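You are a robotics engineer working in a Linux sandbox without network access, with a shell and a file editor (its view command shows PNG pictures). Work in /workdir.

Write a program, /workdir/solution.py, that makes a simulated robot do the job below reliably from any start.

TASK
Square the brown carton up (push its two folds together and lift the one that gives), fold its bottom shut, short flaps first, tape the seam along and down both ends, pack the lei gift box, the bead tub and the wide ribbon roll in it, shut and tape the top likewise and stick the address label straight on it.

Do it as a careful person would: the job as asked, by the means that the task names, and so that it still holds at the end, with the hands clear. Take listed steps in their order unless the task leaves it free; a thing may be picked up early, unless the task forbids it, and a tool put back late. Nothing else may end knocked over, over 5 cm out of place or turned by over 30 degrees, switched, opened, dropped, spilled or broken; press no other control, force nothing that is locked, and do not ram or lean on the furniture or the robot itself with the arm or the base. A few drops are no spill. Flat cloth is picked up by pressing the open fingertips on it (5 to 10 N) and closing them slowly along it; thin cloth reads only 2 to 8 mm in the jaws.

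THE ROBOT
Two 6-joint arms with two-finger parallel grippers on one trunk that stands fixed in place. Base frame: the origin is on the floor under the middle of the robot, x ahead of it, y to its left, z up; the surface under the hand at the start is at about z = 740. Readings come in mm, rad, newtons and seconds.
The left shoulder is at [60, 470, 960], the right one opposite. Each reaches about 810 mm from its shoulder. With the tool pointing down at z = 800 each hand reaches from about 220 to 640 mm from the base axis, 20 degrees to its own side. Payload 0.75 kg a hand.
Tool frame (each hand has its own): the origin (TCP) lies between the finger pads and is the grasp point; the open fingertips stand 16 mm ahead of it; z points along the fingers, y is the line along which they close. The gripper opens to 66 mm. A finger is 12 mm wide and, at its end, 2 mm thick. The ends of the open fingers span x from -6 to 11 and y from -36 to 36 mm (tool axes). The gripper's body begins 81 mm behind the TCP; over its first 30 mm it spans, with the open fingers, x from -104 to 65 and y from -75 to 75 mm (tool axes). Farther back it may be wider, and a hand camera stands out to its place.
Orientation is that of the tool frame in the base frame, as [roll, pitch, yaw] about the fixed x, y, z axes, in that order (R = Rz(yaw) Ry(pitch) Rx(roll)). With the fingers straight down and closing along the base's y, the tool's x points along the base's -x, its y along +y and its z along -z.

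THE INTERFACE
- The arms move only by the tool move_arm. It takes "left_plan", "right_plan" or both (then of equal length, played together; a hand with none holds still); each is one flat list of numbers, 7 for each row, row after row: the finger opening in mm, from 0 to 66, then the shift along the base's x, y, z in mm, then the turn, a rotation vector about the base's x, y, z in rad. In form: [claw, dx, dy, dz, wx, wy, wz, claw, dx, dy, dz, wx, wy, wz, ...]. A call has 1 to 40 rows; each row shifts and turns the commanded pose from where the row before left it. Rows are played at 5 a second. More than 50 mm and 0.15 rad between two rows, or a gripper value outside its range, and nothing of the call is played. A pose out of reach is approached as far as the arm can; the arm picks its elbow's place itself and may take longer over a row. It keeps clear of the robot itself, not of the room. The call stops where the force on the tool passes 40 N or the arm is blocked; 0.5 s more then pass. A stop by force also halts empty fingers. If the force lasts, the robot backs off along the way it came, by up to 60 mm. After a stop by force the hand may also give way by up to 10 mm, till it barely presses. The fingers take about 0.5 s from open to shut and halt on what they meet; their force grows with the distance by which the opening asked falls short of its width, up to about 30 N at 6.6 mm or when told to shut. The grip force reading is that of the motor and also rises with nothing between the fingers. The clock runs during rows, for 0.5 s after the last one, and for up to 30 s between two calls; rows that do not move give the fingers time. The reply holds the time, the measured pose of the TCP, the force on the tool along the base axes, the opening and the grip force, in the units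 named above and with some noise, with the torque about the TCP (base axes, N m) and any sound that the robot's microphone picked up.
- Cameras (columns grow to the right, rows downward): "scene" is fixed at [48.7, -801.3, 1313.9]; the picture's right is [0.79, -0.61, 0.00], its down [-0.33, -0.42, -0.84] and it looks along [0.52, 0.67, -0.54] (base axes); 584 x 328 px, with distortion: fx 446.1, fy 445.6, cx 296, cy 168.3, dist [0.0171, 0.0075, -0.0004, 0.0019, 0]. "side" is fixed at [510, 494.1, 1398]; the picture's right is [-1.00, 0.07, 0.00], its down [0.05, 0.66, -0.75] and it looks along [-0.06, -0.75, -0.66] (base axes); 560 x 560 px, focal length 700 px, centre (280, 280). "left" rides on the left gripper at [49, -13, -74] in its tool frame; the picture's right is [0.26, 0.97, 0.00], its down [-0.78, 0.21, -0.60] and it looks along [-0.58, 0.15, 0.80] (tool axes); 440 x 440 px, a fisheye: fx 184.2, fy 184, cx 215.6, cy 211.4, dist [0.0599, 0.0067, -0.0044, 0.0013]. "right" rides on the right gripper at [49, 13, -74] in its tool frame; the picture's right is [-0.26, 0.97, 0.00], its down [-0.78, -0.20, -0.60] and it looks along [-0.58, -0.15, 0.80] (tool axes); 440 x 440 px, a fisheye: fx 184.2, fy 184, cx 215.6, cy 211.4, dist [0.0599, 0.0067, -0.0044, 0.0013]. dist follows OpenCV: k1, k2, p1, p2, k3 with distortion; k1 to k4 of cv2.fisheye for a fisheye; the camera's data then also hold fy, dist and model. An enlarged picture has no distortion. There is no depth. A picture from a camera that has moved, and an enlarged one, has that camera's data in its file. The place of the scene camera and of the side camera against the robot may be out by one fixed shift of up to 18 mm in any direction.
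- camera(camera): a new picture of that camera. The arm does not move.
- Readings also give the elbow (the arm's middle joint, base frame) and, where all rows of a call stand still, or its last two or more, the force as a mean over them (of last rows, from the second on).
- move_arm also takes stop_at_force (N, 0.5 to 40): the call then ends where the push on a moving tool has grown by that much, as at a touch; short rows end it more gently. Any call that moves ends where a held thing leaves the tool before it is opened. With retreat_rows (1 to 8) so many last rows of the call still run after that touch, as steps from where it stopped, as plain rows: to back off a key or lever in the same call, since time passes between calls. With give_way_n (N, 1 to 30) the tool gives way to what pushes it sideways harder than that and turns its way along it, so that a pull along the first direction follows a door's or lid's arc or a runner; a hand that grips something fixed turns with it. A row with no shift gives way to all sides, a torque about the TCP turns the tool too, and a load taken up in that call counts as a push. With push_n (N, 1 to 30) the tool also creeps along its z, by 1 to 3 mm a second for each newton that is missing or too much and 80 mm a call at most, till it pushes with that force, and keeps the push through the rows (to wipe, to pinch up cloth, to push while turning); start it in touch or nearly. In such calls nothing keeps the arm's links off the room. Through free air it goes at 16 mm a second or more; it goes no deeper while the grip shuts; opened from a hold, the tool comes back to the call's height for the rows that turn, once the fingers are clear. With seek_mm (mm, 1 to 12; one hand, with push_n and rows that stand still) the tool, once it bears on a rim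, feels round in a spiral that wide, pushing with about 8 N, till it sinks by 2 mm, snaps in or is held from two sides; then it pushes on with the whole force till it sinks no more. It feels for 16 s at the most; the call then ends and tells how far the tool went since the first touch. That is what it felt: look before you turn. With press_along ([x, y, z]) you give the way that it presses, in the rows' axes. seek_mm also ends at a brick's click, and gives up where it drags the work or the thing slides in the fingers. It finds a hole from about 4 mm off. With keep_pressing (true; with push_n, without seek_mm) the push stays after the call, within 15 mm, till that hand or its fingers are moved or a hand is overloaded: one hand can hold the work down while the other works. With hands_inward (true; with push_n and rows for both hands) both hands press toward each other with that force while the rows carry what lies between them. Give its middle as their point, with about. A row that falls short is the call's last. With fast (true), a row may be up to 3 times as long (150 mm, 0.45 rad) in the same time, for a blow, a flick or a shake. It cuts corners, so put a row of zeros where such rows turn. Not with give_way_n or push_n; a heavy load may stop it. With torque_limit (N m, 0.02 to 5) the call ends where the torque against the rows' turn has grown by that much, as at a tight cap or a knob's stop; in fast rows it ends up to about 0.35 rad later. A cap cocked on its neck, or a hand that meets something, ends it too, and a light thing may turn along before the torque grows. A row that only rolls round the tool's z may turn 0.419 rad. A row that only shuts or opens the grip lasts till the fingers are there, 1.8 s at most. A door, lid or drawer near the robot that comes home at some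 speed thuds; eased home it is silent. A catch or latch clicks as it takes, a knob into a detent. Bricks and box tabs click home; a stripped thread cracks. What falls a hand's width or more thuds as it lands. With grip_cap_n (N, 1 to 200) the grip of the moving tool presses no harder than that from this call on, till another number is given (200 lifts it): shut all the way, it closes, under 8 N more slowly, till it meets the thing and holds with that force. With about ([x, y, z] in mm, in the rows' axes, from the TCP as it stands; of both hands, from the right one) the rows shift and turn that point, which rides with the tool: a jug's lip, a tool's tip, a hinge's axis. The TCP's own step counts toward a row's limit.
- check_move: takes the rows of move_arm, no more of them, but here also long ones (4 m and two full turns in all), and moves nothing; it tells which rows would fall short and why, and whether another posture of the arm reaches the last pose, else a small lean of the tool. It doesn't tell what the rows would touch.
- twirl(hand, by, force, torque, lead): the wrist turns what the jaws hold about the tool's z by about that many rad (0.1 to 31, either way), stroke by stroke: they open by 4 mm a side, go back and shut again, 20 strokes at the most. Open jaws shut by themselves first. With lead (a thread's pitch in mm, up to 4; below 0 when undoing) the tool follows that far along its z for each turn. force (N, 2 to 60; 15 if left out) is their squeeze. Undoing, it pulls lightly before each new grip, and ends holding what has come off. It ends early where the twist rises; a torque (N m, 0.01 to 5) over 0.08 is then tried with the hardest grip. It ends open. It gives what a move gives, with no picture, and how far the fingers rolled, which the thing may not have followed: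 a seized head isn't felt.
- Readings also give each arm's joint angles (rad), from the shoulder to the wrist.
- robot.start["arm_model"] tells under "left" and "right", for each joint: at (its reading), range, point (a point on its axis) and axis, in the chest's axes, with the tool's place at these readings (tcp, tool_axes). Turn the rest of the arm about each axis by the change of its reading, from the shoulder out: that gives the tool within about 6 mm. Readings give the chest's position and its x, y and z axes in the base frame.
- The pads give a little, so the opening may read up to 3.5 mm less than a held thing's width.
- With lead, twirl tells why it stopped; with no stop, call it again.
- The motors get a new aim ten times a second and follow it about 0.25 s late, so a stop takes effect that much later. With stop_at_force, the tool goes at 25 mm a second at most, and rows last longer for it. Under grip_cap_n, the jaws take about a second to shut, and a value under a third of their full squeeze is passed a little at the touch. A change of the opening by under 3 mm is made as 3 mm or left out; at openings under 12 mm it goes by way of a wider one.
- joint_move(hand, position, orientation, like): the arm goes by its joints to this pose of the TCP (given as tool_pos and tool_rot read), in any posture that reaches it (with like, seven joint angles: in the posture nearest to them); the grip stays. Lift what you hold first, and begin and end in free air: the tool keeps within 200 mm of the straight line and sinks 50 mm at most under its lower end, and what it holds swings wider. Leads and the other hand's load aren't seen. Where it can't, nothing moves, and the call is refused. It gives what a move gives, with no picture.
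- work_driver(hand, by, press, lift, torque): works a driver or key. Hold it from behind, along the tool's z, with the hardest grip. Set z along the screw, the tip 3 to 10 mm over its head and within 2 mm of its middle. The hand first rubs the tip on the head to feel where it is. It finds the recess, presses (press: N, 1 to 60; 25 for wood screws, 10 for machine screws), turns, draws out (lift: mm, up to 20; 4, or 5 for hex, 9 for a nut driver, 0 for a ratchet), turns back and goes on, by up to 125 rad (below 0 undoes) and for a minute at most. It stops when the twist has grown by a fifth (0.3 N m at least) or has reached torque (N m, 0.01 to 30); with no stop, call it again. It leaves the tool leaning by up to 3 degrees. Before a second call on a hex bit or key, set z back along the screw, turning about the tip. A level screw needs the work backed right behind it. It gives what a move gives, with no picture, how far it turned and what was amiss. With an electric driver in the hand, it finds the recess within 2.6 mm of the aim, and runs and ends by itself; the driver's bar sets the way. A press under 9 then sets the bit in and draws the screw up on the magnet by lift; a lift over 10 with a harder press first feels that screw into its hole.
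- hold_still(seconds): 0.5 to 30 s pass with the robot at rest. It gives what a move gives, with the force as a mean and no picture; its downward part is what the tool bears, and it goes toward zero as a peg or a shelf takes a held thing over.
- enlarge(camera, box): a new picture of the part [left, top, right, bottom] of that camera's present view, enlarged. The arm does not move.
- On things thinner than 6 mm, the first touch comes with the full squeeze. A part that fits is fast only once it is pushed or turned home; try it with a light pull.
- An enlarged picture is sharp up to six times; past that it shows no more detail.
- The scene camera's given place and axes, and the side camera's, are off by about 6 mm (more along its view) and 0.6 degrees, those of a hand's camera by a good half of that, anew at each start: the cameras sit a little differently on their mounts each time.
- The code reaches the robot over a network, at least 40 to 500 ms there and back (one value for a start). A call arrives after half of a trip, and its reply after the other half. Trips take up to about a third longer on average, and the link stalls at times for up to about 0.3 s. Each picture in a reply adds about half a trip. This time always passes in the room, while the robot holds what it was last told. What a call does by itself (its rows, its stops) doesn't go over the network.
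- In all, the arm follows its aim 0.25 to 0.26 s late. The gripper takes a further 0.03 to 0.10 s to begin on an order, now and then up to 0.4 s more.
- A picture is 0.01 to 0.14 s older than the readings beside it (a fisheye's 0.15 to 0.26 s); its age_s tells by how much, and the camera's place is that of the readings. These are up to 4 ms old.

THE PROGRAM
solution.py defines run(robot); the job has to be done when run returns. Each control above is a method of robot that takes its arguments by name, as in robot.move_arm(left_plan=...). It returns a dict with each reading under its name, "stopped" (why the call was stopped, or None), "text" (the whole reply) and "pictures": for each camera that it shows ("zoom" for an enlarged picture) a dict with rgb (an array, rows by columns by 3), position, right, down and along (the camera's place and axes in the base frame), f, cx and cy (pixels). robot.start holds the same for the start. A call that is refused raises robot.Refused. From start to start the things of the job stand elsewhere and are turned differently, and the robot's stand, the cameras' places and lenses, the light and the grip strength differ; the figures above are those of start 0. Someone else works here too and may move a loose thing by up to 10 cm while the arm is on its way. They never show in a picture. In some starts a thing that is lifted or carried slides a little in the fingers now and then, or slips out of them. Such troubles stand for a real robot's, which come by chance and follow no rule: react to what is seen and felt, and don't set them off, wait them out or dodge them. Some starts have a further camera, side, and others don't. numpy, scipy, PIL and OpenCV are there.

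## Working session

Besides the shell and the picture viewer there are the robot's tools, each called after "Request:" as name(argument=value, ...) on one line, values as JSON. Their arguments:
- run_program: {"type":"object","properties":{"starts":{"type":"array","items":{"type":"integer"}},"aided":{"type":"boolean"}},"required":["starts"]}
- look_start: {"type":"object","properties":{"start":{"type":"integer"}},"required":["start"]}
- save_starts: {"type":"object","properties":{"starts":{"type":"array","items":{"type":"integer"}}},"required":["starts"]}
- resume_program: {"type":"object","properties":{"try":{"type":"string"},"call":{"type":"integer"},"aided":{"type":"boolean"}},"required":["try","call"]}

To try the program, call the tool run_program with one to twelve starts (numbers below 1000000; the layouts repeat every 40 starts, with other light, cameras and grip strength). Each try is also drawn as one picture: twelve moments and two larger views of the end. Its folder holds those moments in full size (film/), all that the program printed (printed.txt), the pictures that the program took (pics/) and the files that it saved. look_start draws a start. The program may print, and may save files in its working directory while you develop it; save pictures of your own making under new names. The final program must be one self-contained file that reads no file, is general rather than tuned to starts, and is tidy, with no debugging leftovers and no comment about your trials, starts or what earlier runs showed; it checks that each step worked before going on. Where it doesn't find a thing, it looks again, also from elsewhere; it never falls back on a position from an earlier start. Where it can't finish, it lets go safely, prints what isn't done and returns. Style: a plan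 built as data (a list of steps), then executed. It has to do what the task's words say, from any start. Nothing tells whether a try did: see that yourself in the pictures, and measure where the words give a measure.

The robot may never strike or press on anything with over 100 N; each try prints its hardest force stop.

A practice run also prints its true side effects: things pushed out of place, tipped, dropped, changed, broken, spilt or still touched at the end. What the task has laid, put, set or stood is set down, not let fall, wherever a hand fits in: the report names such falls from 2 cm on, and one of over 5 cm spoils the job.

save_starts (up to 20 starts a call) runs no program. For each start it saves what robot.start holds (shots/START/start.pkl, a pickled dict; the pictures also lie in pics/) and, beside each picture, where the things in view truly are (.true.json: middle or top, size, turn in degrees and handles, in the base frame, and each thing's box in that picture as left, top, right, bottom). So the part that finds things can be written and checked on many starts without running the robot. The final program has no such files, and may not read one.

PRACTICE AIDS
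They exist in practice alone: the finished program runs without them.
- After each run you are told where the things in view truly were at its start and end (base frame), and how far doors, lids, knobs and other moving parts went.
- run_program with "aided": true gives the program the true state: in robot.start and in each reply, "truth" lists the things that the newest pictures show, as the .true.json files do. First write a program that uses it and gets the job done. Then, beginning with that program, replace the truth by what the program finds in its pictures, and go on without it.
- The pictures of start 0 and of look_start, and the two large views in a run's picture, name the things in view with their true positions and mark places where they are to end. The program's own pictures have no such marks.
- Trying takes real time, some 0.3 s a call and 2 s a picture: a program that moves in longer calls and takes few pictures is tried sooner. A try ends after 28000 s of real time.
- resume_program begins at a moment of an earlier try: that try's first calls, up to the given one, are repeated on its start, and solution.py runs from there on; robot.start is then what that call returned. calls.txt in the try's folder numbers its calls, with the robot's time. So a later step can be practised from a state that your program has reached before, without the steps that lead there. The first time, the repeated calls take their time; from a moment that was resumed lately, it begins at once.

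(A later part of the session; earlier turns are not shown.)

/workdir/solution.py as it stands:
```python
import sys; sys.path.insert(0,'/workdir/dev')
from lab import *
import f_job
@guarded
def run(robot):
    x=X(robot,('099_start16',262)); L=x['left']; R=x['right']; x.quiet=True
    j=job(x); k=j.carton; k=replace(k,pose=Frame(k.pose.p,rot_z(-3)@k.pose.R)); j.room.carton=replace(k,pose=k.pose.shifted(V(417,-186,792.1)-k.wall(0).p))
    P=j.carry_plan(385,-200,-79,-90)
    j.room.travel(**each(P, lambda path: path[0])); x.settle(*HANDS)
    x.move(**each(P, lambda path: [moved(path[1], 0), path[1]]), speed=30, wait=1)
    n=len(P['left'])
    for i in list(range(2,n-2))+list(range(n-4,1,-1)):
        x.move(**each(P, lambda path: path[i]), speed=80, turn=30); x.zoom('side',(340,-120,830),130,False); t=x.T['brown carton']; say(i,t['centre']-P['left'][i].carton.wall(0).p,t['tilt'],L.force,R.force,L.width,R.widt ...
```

View /workdir/tmp/m.png

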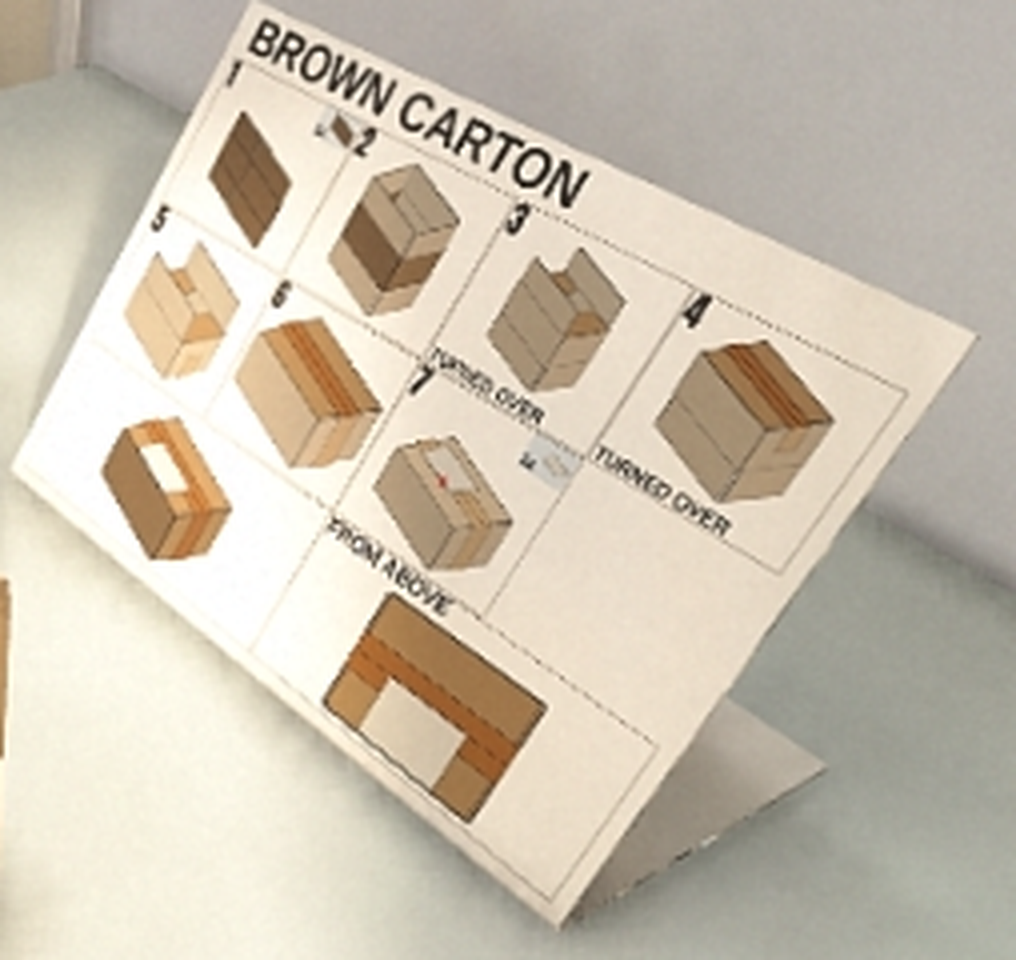

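```bash
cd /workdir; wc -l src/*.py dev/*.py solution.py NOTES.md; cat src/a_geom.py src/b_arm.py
```

```text
  112 src/a_geom.py
  240 src/b_arm.py
  248 src/c_room.py
  310 src/f_job.py
   95 dev/exp.py
   14 dev/g.py
   48 dev/kin.py
  141 dev/lab.py
   15 dev/lay.py
   49 dev/mock.py
   58 dev/sfm.py
   41 dev/sfm2.py
   18 dev/top.py
   10 dev/trk.py
   13 solution.py
   87 NOTES.md
 1499 total
import numpy as np
from scipy.spatial.transform import Rotation

# ---------------------------------------------------------------- geometry

UP = np.array([0.0, 0.0, 1.0])


def vec(*values):
    return np.array(values, float)


def length(v):
    return np.linalg.norm(v, axis=-1)


def unit(v):
    return np.asarray(v, float) / length(v)[..., None]


def points(x, y, z):
    return np.stack(np.broadcast_arrays(x, y, z), -1).astype(float)


def rot(rotvec):
    return Rotation.from_rotvec(rotvec).as_matrix()


def rotvec(matrix):
    return Rotation.from_matrix(matrix).as_rotvec()


def axis_turn(degrees, i, j):
    angle = np.radians(degrees)
    R = np.zeros(np.shape(angle) + (3, 3)) + np.eye(3)
    R[..., i, i] = R[..., j, j] = np.cos(angle)
    R[..., j, i], R[..., i, j] = np.sin(angle), -np.sin(angle)
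    return R


def rot_x(degrees):
    return axis_turn(degrees, 1, 2)


def rot_y(degrees):
    return axis_turn(degrees, 2, 0)


def rot_z(degrees):
    return axis_turn(degrees, 0, 1)


def lean(heading, tilt, roll=0):
    """Tool axes for fingers that lean from straight down toward a heading (degrees)."""
    return rot_z(heading) @ rot_y(180 - tilt) @ rot_z(roll)


def aimed(along, closing):
    """Tool axes for fingers that point along one direction and close about along another."""
    z = unit(along)
    x = unit(np.cross(closing, z))
    return np.stack(np.broadcast_arrays(x, np.cross(z, x), z), -1)


def bearing(v):
    return np.degrees(np.arctan2(v[..., 1], v[..., 0]))


def wrap(degrees, period=360):
    return (degrees + period / 2) % period - period / 2


def grid(*ranges):
    """All combinations of the values, as one row for each range."""
    return np.array(np.meshgrid(*ranges, indexing="ij"), float).reshape(len(ranges), -1)


class Frame:
    """A rigid pose, or an array of them; calling it maps its own coordinates into the outer frame."""

    def __init__(self, p=(0, 0, 0), R=np.eye(3)):
        self.p, self.R = np.array(p, float), np.array(R, float)

    def __call__(self, *point):
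        return self.p + self.way(*point)

    def way(self, *direction):
        direction = np.asarray(direction[0], float) if len(direction) == 1 else points(*direction)
        return direction @ self.R.T if self.R.ndim == 2 else (self.R @ direction[..., None])[..., 0]

    def __matmul__(self, other):
        return Frame(self(other.p), self.R @ other.R)

    def inverse(self):
        back = Frame(R=np.swapaxes(self.R, -1, -2))
        return Frame(-back.way(self.p), back.R)

    def shifted(self, shift):
        return Frame(self.p + shift, self.R)

    def toward(self, other, part):
        turn = rot(part * rotvec(other.R @ self.R.T))
        return Frame(self.p + part * (other.p - self.p), turn @ self.R)

    @property
    def yaw(self):
        return bearing(self.R[..., 0])


def placed(own_point, at, R):
    """The pose with these axes that has its own point at a place."""
    return Frame(at - Frame(R=R).way(own_point), R)
from a_geom import *
import re
from dataclasses import dataclass, field, replace

# ---------------------------------------------------------------- the arms

HANDS = ("left", "right")
OTHER = dict(zip(HANDS, HANDS[::-1]))
SHOULDER = {"left": vec(60, 470, 960), "right": vec(60, -470, 960)}
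UPPER_ARM, FOREARM, HAND, CRANK = 305.85, 300.0, 199.7, 0.196
JOINT_RANGE = np.array([[-3.054, 3.054], [-1.815, 1.2217], [0.035, 3.107],
                        [-3.054, 3.054], [-1.8326, 2.199], [-3.054, 3.054]])
JOINT_SIGNS = {"left": vec(-1, 1, 1, -1, 1, -1), "right": np.ones(6)}
STIFFNESS = vec(65, 265, 227, 78, 37, 10.4) * 1e3   # N mm per rad
SAG = vec(0, 1.87, 2, 12, 10, 0) * 1e-6            # rad per N mm of the arm's own weight
FRICTION = vec(1, 3, 5.6, 4.6, 5, 4) * 1e-3         # rad that a moving joint trails by
LOAD_FRICTION = vec(0, 1.45, 0, 0, 0, 0) * 1e-6     # more of it, per N mm of weight


class Trouble(Exception):
    """A step did not come out as it should."""


def chain(hand, q):
    """The tool's pose, and each joint's place and axis."""
    d = np.moveaxis(np.degrees(q), -1, 0)
    waist = rot_z(d[0])
    elbow = SHOULDER[hand] + (waist @ rot_y(d[1] + np.degrees(CRANK)))[..., 2] * UPPER_ARM
    forearm = waist @ rot_y(d[1] + d[2]) @ rot_z(d[3])
    wrist = elbow + forearm[..., 2] * FOREARM
    R = forearm @ rot_y(d[4]) @ rot_z(d[5])
    places = np.broadcast_arrays(SHOULDER[hand], SHOULDER[hand], elbow, wrist, wrist, wrist)
    axes = np.broadcast_arrays(UP, waist[..., 1], waist[..., 1], forearm[..., 2], forearm[..., 1], R[..., 2])
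    return Frame(wrist + R[..., 2] * HAND, R), np.array(places), np.array(axes)


def posture(hand, pose, flip=1):
    """The joint angles that give a tool pose, with the wrist bent one way or the other, and the reach left."""
    w = pose(0, 0, -HAND) - SHOULDER[hand]
    spare = UPPER_ARM + FOREARM - length(w)
    d = np.clip(length(w), 10, UPPER_ARM + FOREARM - 0.01)
    rise = np.arccos((UPPER_ARM ** 2 + d * d - FOREARM ** 2) / (2 * UPPER_ARM * d))
    bend = np.arccos((d * d - UPPER_ARM ** 2 - FOREARM ** 2) / (2 * UPPER_ARM * FOREARM))
    q = [np.radians(bearing(w)), np.arctan2(length(w[..., :2]), w[..., 2]) - rise - CRANK, bend + CRANK]
    M = rot_y(-np.degrees(q[1] + q[2])) @ rot_z(-np.degrees(q[0])) @ pose.R
    q += [np.arctan2(flip * M[..., 1, 2], flip * M[..., 0, 2]), flip * np.arccos(np.clip(M[..., 2, 2], -1, 1)),
          np.arctan2(flip * M[..., 2, 1], -flip * M[..., 2, 0])]
    return np.stack(q, -1), spare


def torques(places, axes, point, force, joints=6):
    """Joint torques (N mm) of a force at a point that the first so many joints carry."""
    torque = np.einsum("ij,ij->i", axes, np.cross(point - places, force))
    torque[joints:] = 0
    return torque


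def own_weight(tool, places, axes):
    shoulder, _, elbow, wrist = places[:4]
    return (torques(places, axes, 0.3 * shoulder + 0.7 * elbow, -7.85 * UP, 2)
            + torques(places, axes, 0.4 * elbow + 0.6 * wrist, -7.26 * UP, 3)
            + torques(places, axes, tool(-10, 0, -120), -9.32 * UP))


@dataclass
class Aim:
    """Where a tool is to be, how far open, and with what force it is to push there."""
    pose: Frame = None
    grip: float = None
    push: np.ndarray = field(default_factory=lambda: np.zeros(3))
    carton: object = None   # the carton as it will be by then, where the move changes it
    flip: int = 1           # the way that the wrist is bent
    q: np.ndarray = None    # the joint angles, where the arm is to go there by its joints


class Arm:
    """Turns aims into rows, making up for the soft joints' sag and friction."""

    contact = vec(0, 0, 12)                 # where in the tool frame its pushes act
    load, load_at = 0.0, vec(0, 0, 0)       # the weight that it carries, and where
    cargo, holds = np.zeros((0, 4)), 0.0    # that thing as balls in the tool frame, and its width

    def __init__(self, hand, reading):
        self.hand = hand
        self.offset = np.zeros(6)   # true joint angles less their readings
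        self.read(reading)
        self.restart(self.width, sagging=0.6)

    def empty(self):
        self.contact, self.load, self.cargo, self.holds = Arm.contact, Arm.load, Arm.cargo, Arm.holds

    def read(self, reading):
        get = lambda name: reading[f"{self.hand}_{name}"]
        self.reading = Frame(get("tool_pos"), Rotation.from_euler("xyz", get("tool_rot")).as_matrix())
        self.force = np.array(reading.get(f"{self.hand}_mean force") or get("force"), float)
        self.width = get("width")
        self.joints = np.delete(get("joint angles"), 2) * JOINT_SIGNS[self.hand]

    @property
    def pose(self):
        """Where the tool truly is."""
        true, read = (chain(self.hand, q)[0] for q in (self.joints + self.offset, self.joints))
        return true @ read.inverse() @ self.reading

    def restart(self, grip, sagging=0.0):
        """Take the measured pose as the commanded one, as the robot does after a stop."""
        self.q = self.loaded = self.joints + self.offset
        self.aim = Aim(self.pose, min(grip, 66), flip=np.sign(self.q[4]))
        sag = sagging * SAG * own_weight(*chain(self.hand, self.q))
        self.command = chain(self.hand, self.joints - sag)[0] if sagging else self.reading
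        self.slack = np.zeros(6)
        self.trim = np.zeros(6)

    def crept(self, push):
        """Account for the way that the robot has crept by itself to push with a force."""
        way = unit(push)
        pose = self.aim.pose.shifted(way * (way @ (self.pose.p - self.aim.pose.p)))
        self.order(replace(self.aim, pose=pose, push=self.aim.push + push))
        self.command = self.command.shifted(way * (way @ (self.wanted.p - self.command.p)))

    def order(self, aim):
        """The opening and the pose to command for an aim."""
        self.q, spare = posture(self.hand, aim.pose, aim.flip) if aim.q is None else (aim.q, 0)
        self.aim = replace(aim, flip=np.sign(self.q[4]), q=None)
        if spare < 0:
            raise Trouble(f"a place is out of the {self.hand} arm's reach")
        tool, places, axes = chain(self.hand, self.q)
        weight = own_weight(tool, places, axes)
        effort = (torques(places, axes, tool(self.contact), aim.push)
                  + torques(places, axes, tool(self.load_at), self.load * UP))
        loaded = self.q + self.trim + effort / STIFFNESS
        self.slack = np.clip(self.slack + (loaded - self.loaded) / 0.004, -1, 1)
        self.loaded = loaded
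        friction = FRICTION + LOAD_FRICTION * np.abs(weight)
        self.motors = loaded - self.offset - SAG * weight + 0.9 * friction * self.slack
        self.wanted = chain(self.hand, self.motors)[0]
        return aim.grip, self.wanted

    def row(self, grip, pose):
        shift, turn = pose.p - self.command.p, rotvec(pose.R @ self.command.R.T)
        shift *= min(1, 49.5 / (length(shift) + 1e-9))
        turn *= min(1, 0.149 / (length(turn) + 1e-9))
        self.command = Frame(self.command.p + shift, rot(turn) @ self.command.R)
        return [float(v) for v in (grip, *shift, *turn)]


class Arms:
    """Both arms, moved together through lists of aims."""

    def __init__(self, robot):
        self.robot = robot
        self.arm = {hand: Arm(hand, robot.start) for hand in HANDS}

    def __getitem__(self, hand):
        return self.arm[hand]

    def move(self, speed=150, turn=35, wait=0, may_stop=False, touch=None, press=None, **paths):
        """Play left= and right= aims leg by leg, at so many mm and degrees a second."""
        paths = {h: list(p) if isinstance(p, list) else [p] for h, p in paths.items() if p}
        rows = {hand: [] for hand in paths}
        for leg in range(max(map(len, paths.values()))):
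            legs, count = {}, 1
            for hand, path in paths.items():
                old = self[hand].aim
                new = path[leg] if leg < len(path) else old
                new = Aim(new) if isinstance(new, Frame) else new
                new = replace(new, pose=new.pose or old.pose, grip=old.grip if new.grip is None else new.grip)
                angle = np.degrees(length(rotvec(new.pose.R @ old.pose.R.T)))
                seconds = max(length(new.pose.p - old.pose.p) / speed, angle / turn, length(new.push - old.push) / 20)
                legs[hand], count = (old, self[hand].q, new), max(count, int(np.ceil(5 * seconds - 0.05)))
            for hand, (old, q, new) in legs.items():
                for part in np.arange(1, count + 1) / count:
                    rows[hand].append(self[hand].order(Aim(
                        old.pose.toward(new.pose, part), new.grip, old.push + part * (new.push - old.push),
                        flip=old.flip, q=None if new.q is None else q + part * (new.q - q))))
        for hand in rows:
            rows[hand] += rows[hand][-1:] * wait
        if touch:
            return self.play(rows, True, stop_at_force=touch)
        if press is None:
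            return self.play(rows, may_stop)
        done = self.play(rows, may_stop, push_n=float(np.linalg.norm(press)),
                         press_along=[float(v) for v in unit(press)])
        for hand in rows if done else ():
            self[hand].crept(np.array(press, float))
        return done

    def play(self, orders, may_stop=False, **options):
        """Send orders as rows. An empty hand that has only brushed past something goes on."""
        while any(orders.values()):
            reply = self.robot.move_arm(**options, **{
                f"{hand}_plan": [v for order in some[:40] for v in self[hand].row(*order)]
                for hand, some in orders.items()})
            why = reply["stopped"] or "".join(f"{key}: {reply[key]}" for key in reply if "out of reach" in key)
            brushed = re.search(r"row (\d+) \((\w+) hand\): the held thing left", why)
            brushed = brushed and not self[brushed[2]].holds and int(brushed[1])
            for hand, arm in self.arm.items():
                arm.read(reply)
                if reply["stopped"]:
                    arm.command = arm.reading
                if why and not brushed and hand in orders:
                    arm.restart(orders[hand][0][0], sagging=0 if reply["stopped"] else 1)
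                elif reply["stopped"] and hand not in orders:
                    self.robot.move_arm(**{f"{hand}_plan": arm.row(*arm.order(arm.aim)) + arm.row(*arm.order(arm.aim))})
            if why and not brushed:
                if may_stop:
                    return False
                raise Trouble("a move ended early: " + why)
            orders = {hand: some[min(brushed, len(some) - 1) if brushed else 40:] for hand, some in orders.items()}
        return True

    def swing(self, hand, aim):
        """Go a short way by the joints, as rows cannot where the wrist is straight."""
        arm = self[hand]
        arm.command = arm.order(aim)[1]
        reply = self.robot.joint_move(hand=hand, position=arm.command.p.tolist(),
                                      orientation=Rotation.from_matrix(arm.command.R).as_euler("xyz").tolist(),
                                      like=np.insert(arm.motors * JOINT_SIGNS[hand], 2, 0).tolist())
        for each in self.arm.values():
            each.read(reply)
        if reply["stopped"]:
            arm.restart(aim.grip)
            raise Trouble("a move ended early: " + reply["stopped"])

    def squeeze(self, hand, force=200):
        """Shut the fingers with no more than this force."""
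        arm = self[hand]
        self.play({hand: [arm.order(replace(arm.aim, grip=0))] * 6}, grip_cap_n=force)
        return arm.width

    def settle(self, *hands, within=1.5, tries=2):
        """Trim the commands until the free-standing tools read as aimed."""
        for _ in range(tries):
            off = [h for h in hands if np.linalg.norm(self[h].pose.p - self[h].aim.pose.p) > within]
            if not off:
                return
            for hand in off:
                arm = self[hand]
                arm.trim += 0.8 * np.clip(arm.q - posture(hand, arm.pose, arm.aim.flip)[0], -0.03, 0.03)
            self.move(**{hand: self[hand].aim for hand in off})
```

```bash
cd /workdir; cat src/c_room.py
```

```text
from b_arm import *
from scipy.spatial.distance import cdist

# ---------------------------------------------------------------- keeping clear

# The hand as balls (x, y, z, radius) in the tool frame; a finger's y counts from its tip's inner face.
FINGER_BALLS = np.array([(x, y, z, r) for xs, y, z, r in [
    ((-1.5, 5.5), 1.2, 14.5, 1.5), ((-3, 6), 2.7, 8, 2.3), ((-5, 6), 4.5, 0, 3), ((-7, 6), 7.3, -10, 5),
    ((-8, 6), 10, -20, 7), ((-12, 12), 13, -35, 8.5), ((-17, 17), 16, -50, 10), ((-17, 17), 17, -68, 10)]
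    for x in xs])
BODY_BALLS = np.array(
    [(x, y, -90, 12) for x in (-9, 9) for y in (-66, -46, 46, 66)]
    + [(x, y, -90, 12) for x in (-17, 17) for y in (-24, 0, 24)]
    + [(x, y, -117, 18) for x in (-28, -6) for y in (-12, 12)]
    + [(x, y, z, 13) for x in (-107, -76) for y in (-13, 13) for z in (-103, -126)]
    + [(50, 0, -85, 22), (-52, 0, -135, 15), (0, 0, -150, 30), (0, 0, -175, 30), (0, 0, -200, 32)], float)


def arm_balls(hand, q, width, cargo=np.zeros((0, 4)), grown=True):
    """The whole arm as balls, each grown by the room that it is to keep: none at the fingertips."""
    tool, (shoulder, _, elbow, wrist, _, _), _ = chain(hand, q)
    fingers = FINGER_BALLS + (0, width / 2, 0, 0)
    balls = np.vstack([fingers, fingers * (1, -1, 1, 1), BODY_BALLS])
    balls[:, 3] += grown * np.minimum(0.11 * (16 - balls[:, 2]) - 4, 12)
    balls = np.vstack([balls, cargo])
    links = np.concatenate([np.linspace(wrist, elbow, 9)[1:], np.linspace(elbow, shoulder, 8)[1:4]])
    centres = np.concatenate([tool.p[..., None, :] + balls[:, :3] @ np.swapaxes(tool.R, -1, -2),
                              np.moveaxis(links, 0, -2)], -2)
    radii = np.r_[balls[:, 3], np.full(len(links), 46)]
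    return np.concatenate([centres, np.broadcast_to(radii[:, None], centres[..., :1].shape)], -1)


@dataclass
class Block:
    """A box: the pose of its middle, and its size."""
    pose: Frame
    size: tuple

    def corners(self):
        return self.pose(grid((-1, 1), (-1, 1), (-1, 1)).T * self.size / 2)

    def distance(self, at):
        beyond = np.abs((at - self.pose.p) @ self.pose.R) - np.asarray(self.size) / 2
        x, y, z = np.moveaxis(beyond, -1, 0)
        outside = np.sqrt(np.maximum(x, 0) ** 2 + np.maximum(y, 0) ** 2 + np.maximum(z, 0) ** 2)
        return outside + np.minimum(np.maximum(np.maximum(x, y), z), 0)


def distances(balls, blocks, others=None):
    """How far each ball is from the nearest block or other ball."""
    flat = balls.reshape(-1, 4)
    nearest = np.min([block.distance(flat[:, :3]) for block in blocks], 0)
    if others is not None:
        nearest = np.minimum(nearest, (cdist(flat[:, :3], others[:, :3]) - others[:, 3]).min(1) + 6)
    return (nearest - flat[:, 3]).reshape(balls.shape[:-1])


TABLE_Z = 740.0
PLATFORM = [Block(Frame((0, 0, 735)), (360, 1400, 200))] + [
    Block(Frame((60, y, 880)), (200, 180, 170)) for y in (470, -470)]

# ---------------------------------------------------------------- the carton

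CARD, FLAP = 3.2, 76.0
WALLS = [(220.0, 101.0), (150.0, 94.0)] * 2   # length and height, in turn round the carton


@dataclass
class Carton:
    """The carton about its middle: x along the long walls, z along the folds between the walls."""
    pose: Frame
    angle: float = 90.0              # between the first wall and the second
    upper: tuple = (0, 0, 0, 0)      # how far each flap at the +z end is folded in
    lower: tuple = (0, 0, 0, 0)

    def wall(self, i):
        """The middle of a wall, with x along it and y into the carton."""
        turn = rot_z(180 * (i // 2) + self.angle * (i % 2))
        across = rot_z(180 * ((i + 1) // 2) + self.angle * ((i + 1) % 2))[:, 0] * WALLS[i - 1][0] / 2
        return self.pose @ Frame(-across - turn[:, 1] * CARD / 2, turn)

    def flap(self, i, angle=None, end=1):
        """The middle of a flap's crease, with z toward its free edge and y out of its inner face."""
        if angle is None:
            angle = (self.upper if end > 0 else self.lower)[i]
        return self.wall(i) @ Frame((0, 0, end * WALLS[i][1] / 2), rot_y(90 - 90 * end) @ rot_x(-angle))

    def blocks(self):
        blocks = [Block(self.wall(i), (length, CARD, height)) for i, (length, height) in enumerate(WALLS)]
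        for end in (1, -1):
            blocks += [Block(self.flap(i, end=end) @ Frame((0, 0, FLAP / 2)), (length - 6, CARD, FLAP))
                       for i, (length, _) in enumerate(WALLS)]
        return blocks

    def opened(self, angle):
        """The same carton opened to another angle, with its first wall where it is."""
        other = replace(self, angle=angle)
        return replace(other, pose=other.pose.shifted(self.wall(0).p - other.wall(0).p))

    def set_down(self, pose, height=0):
        """The same carton in another pose, raised or sunk till it stands so high above the table."""
        lowest = min(block.corners()[:, 2].min() for block in replace(self, pose=pose).blocks())
        return replace(self, pose=pose.shifted((TABLE_Z + height - lowest) * UP))

    def renamed(self):
        """The same carton, with its axes turned so that its ends change names."""
        swap = lambda flaps: tuple(flaps[i] for i in (2, 1, 0, 3))
        return Carton(self.pose @ Frame(R=rot_x(180)), 180 - self.angle, swap(self.lower), swap(self.upper))


# ---------------------------------------------------------------- the tape gun
# Its axes, as it lies: x from the handle to the nose, y the way that the tape trails, z up.

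GUN_GRIP, GUN_ROLL, ROLLER = vec(-43, -17, -4), vec(35.5, 8.5, -1), vec(141.5, -50.5, -1)
ROLLER_RADIUS, GUN_WEIGHT, HANDLE_WIDTH = 12.0, 3.0, 21.8
GUN_BALLS = np.array([(x, -17, 0, 22) for x in (-140, -115, -90, -65)]
                     + [(*(GUN_ROLL + rot_z(a)[:, 0] * 28), 34) for a in range(0, 360, 60)]
                     + [(x, y, -26, 12) for x in (-30, 0, 30, 60) for y in (-20, 15)]
                     + [(x, y - x / 2, -26, 12) for x in (80, 100, 120) for y in (14, 32)]
                     + [(*(ROLLER + (0, 0, z)), 5) for z in (-26, 22)])


def gun_blocks(pose):
    return [Block(pose @ Frame(middle), size) for middle, size in (
        ((-88, -17, -6), (130, 22, 45)), (GUN_ROLL, (100, 100, 56)), (ROLLER - (20, -10, 0), (64, 44, 56)))]


# ---------------------------------------------------------------- choosing postures and ways


class Room:
    """What stands round the arms, and the choice of postures and ways that keep clear of it."""

    ENOUGH = vec(25, 12, 12, 12)   # spare reach (mm), wrist bend and joint travel (degrees), room (mm)

    def __init__(self, arms):
        self.arms = arms
        self.things = {"robot": PLATFORM, "table": [Block(Frame((600, 0, TABLE_Z - 20)), (800, 2000, 40))]}
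        self.carton = None

    def blocks(self, carton=None, without=()):
        carton = carton or self.carton
        things = dict(self.things, carton=carton.blocks() if carton else [])
        return [block for name, blocks in things.items() if name not in without for block in blocks]

    def balls(self, hand, aim=None):
        arm = self.arms[hand]
        aim = aim or arm.aim
        return arm_balls(hand, posture(hand, aim.pose, aim.flip)[0], max(aim.grip, arm.holds), arm.cargo)

    def choose(self, hand, path, options, cost=0, beside=None, without=(), least=0, flips=(1, -1)):
        """Of the lists of aims path(*option), one for each column of options, the easiest to follow.

        With beside, the other hand follows those aims meanwhile; if it is empty, that hand is left out.
        """
        arm, other = self.arms[hand], OTHER[hand]
        flip = np.repeat(flips, options.shape[1])
        cost = np.tile(np.broadcast_to(cost, options.shape[1]), len(flips)) + 0.03 * (flip != arm.aim.flip)
        options, count = np.tile(options, len(flips)), len(flip)
        aims = path(*options)
        beside = [self.arms[other].aim] if beside is None else beside
        others = [self.balls(other, beside[min(i, len(beside) - 1)]) if beside else None
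                  for i in range(len(aims))]
        solved = [posture(hand, aim.pose.shifted(np.zeros((count, 3))), flip) for aim in aims]
        q, reach = np.array([q for q, _ in solved]), np.min([spare for _, spare in solved], 0) - 5
        low, high = JOINT_RANGE.T + arm.offset
        travel = np.degrees(np.minimum(q - low, high - q).min((0, 2))) - 3
        travel -= 99 * (np.abs(np.diff(q, axis=0)).max((0, 2), initial=0) > 2)
        margins = np.column_stack([reach, np.degrees(abs(q[..., 4]).min(0)) - 16, travel, np.full(count, 99)])
        blocks = [self.blocks(aim.carton, without) for aim in aims]

        def merit():
            ease = np.minimum(margins / self.ENOUGH, 1)
            return (2 * ease - ease ** 2).sum(1) - cost - 9 * (margins.min(1) < least)

        hope = merit()
        order = np.argsort(-hope)
        for first in range(0, count, 64):
            some = order[first:first + 64]
            for i, aim in enumerate(aims):
                balls = arm_balls(hand, q[i, some], max(aim.grip, arm.holds), arm.cargo)
                room = distances(balls, blocks[i], others[i])
                room = np.where((balls[..., 3] < 6) & (room > 0), 99, room).min(1)
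                margins[some, 3] = np.minimum(margins[some, 3], room)
            seen = order[:first + 64]
            best = seen[merit()[seen].argmax()]
            if len(seen) == count or merit()[best] >= hope[order[len(seen)]]:
                break
        self.margins, self.chosen = margins[best], options[:, best]
        if margins[best].min() < least:
            raise Trouble(f"the {hand} arm has no room for a move")
        return [replace(aim, flip=flip[best]) for aim in path(*self.chosen)]

    def way(self, hand, aim, others):
        """Postures that lead to an aim through free air."""
        arm, blocks, random = self.arms[hand], self.blocks(), np.random.default_rng(0)
        start, end = arm.q, posture(hand, aim.pose, aim.flip)[0]

        def room(q):
            balls = arm_balls(hand, q, max(aim.grip, arm.holds), arm.cargo)
            balls[..., 3] = np.maximum(balls[..., 3], 10)
            return balls[..., :3], distances(balls, blocks, others)

        def clear(q):
            """Parts that begin or end close to something have to draw away from it steadily."""
            places, left = room(q)
            needed = [there - 2 + 0.15 * length(places - place) for place, there in ends]
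            return np.all(left >= np.minimum(10, np.minimum(*needed)))

        ends = room(start), room(end)
        for spread in (0, 0.12, 0.12, 0.25, 0.25, 0.25, 0.4, 0.4, 0.4, 0.6, 0.6, 0.6, 0.9, 0.9):
            count = 40 if spread else 1
            bump = spread * (random.normal(size=(count, 1, 6)) + random.normal(size=(count, 2, 6)) / 3
                             - (0, 0.7, 0, 0, 0, 0))
            vias = start + (end - start) * abs([[0], [1]] - random.random((count, 2, 1)) ** 3 / 2) + bump
            vias = np.clip(vias, np.maximum(JOINT_RANGE[:, 0] + 0.15, (-2, -2, 0.5, -3, -3, -3)),
                           JOINT_RANGE[:, 1] - 0.15) if spread else vias
            for via in vias[np.argsort(length(bump[:, 0]))]:
                corners = np.vstack([start, via, end])
                along = np.r_[0, np.cumsum(np.abs(np.diff(corners, axis=0) * (2, 2, 2, 1, 1, 1)).max(1) + 1e-6)]
                at = lambda parts: np.column_stack([np.interp(parts * along[-1], along, c) for c in corners.T])
                if all(clear(at(np.linspace(0, 1, n)[1:-1])) for n in (10, int(along[-1] / 0.035) + 3)):
                    steps = np.r_[0.3, 0.7, np.ones(int(along[-1] / 0.11)), 0.7, 0.3]
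                    return at(np.cumsum(steps) / steps.sum())
        raise Trouble(f"the {hand} arm finds no free way")

    def travel(self, **aims):
        """Bring the hands to their aims, together where their ways lie apart."""
        ways, sweeps = {}, {}
        for hand in sorted(aims, key=lambda h: -distances(self.balls(h, aims[h]), PLATFORM,
                                                           self.balls(OTHER[h])).min()):
            arm, other = self.arms[hand], OTHER[hand]
            qs = self.way(hand, aims[hand], self.balls(other, aims[other] if other in ways else None))
            ways[hand] = [Aim(chain(hand, q)[0], aims[hand].grip, q=q) for q in qs]
            sweeps[hand] = arm_balls(hand, np.vstack([arm.q, qs[::-2]]), 66, arm.cargo).reshape(-1, 4)
        straight = {hand: [i for i, aim in enumerate(way) if abs(aim.q[4]) < 0.22] for hand, way in ways.items()}
        apart = len(ways) == 1 or distances(sweeps["left"], PLATFORM, sweeps["right"]).min() > 5
        if apart and not any(straight.values()):
            self.arms.move(**ways, speed=240, turn=42)
            return
        for hand, way in ways.items():
            done = 0
            for i in straight[hand] + [len(way)]:
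                if i > done:
                    self.arms.move(**{hand: way[done:i]}, speed=240, turn=42)
                if i < len(way) and (i + 1 not in straight[hand] or i % 6 == 0):
                    self.arms.swing(hand, way[min(i + 1, len(way) - 1)])
                done = i + 1
```

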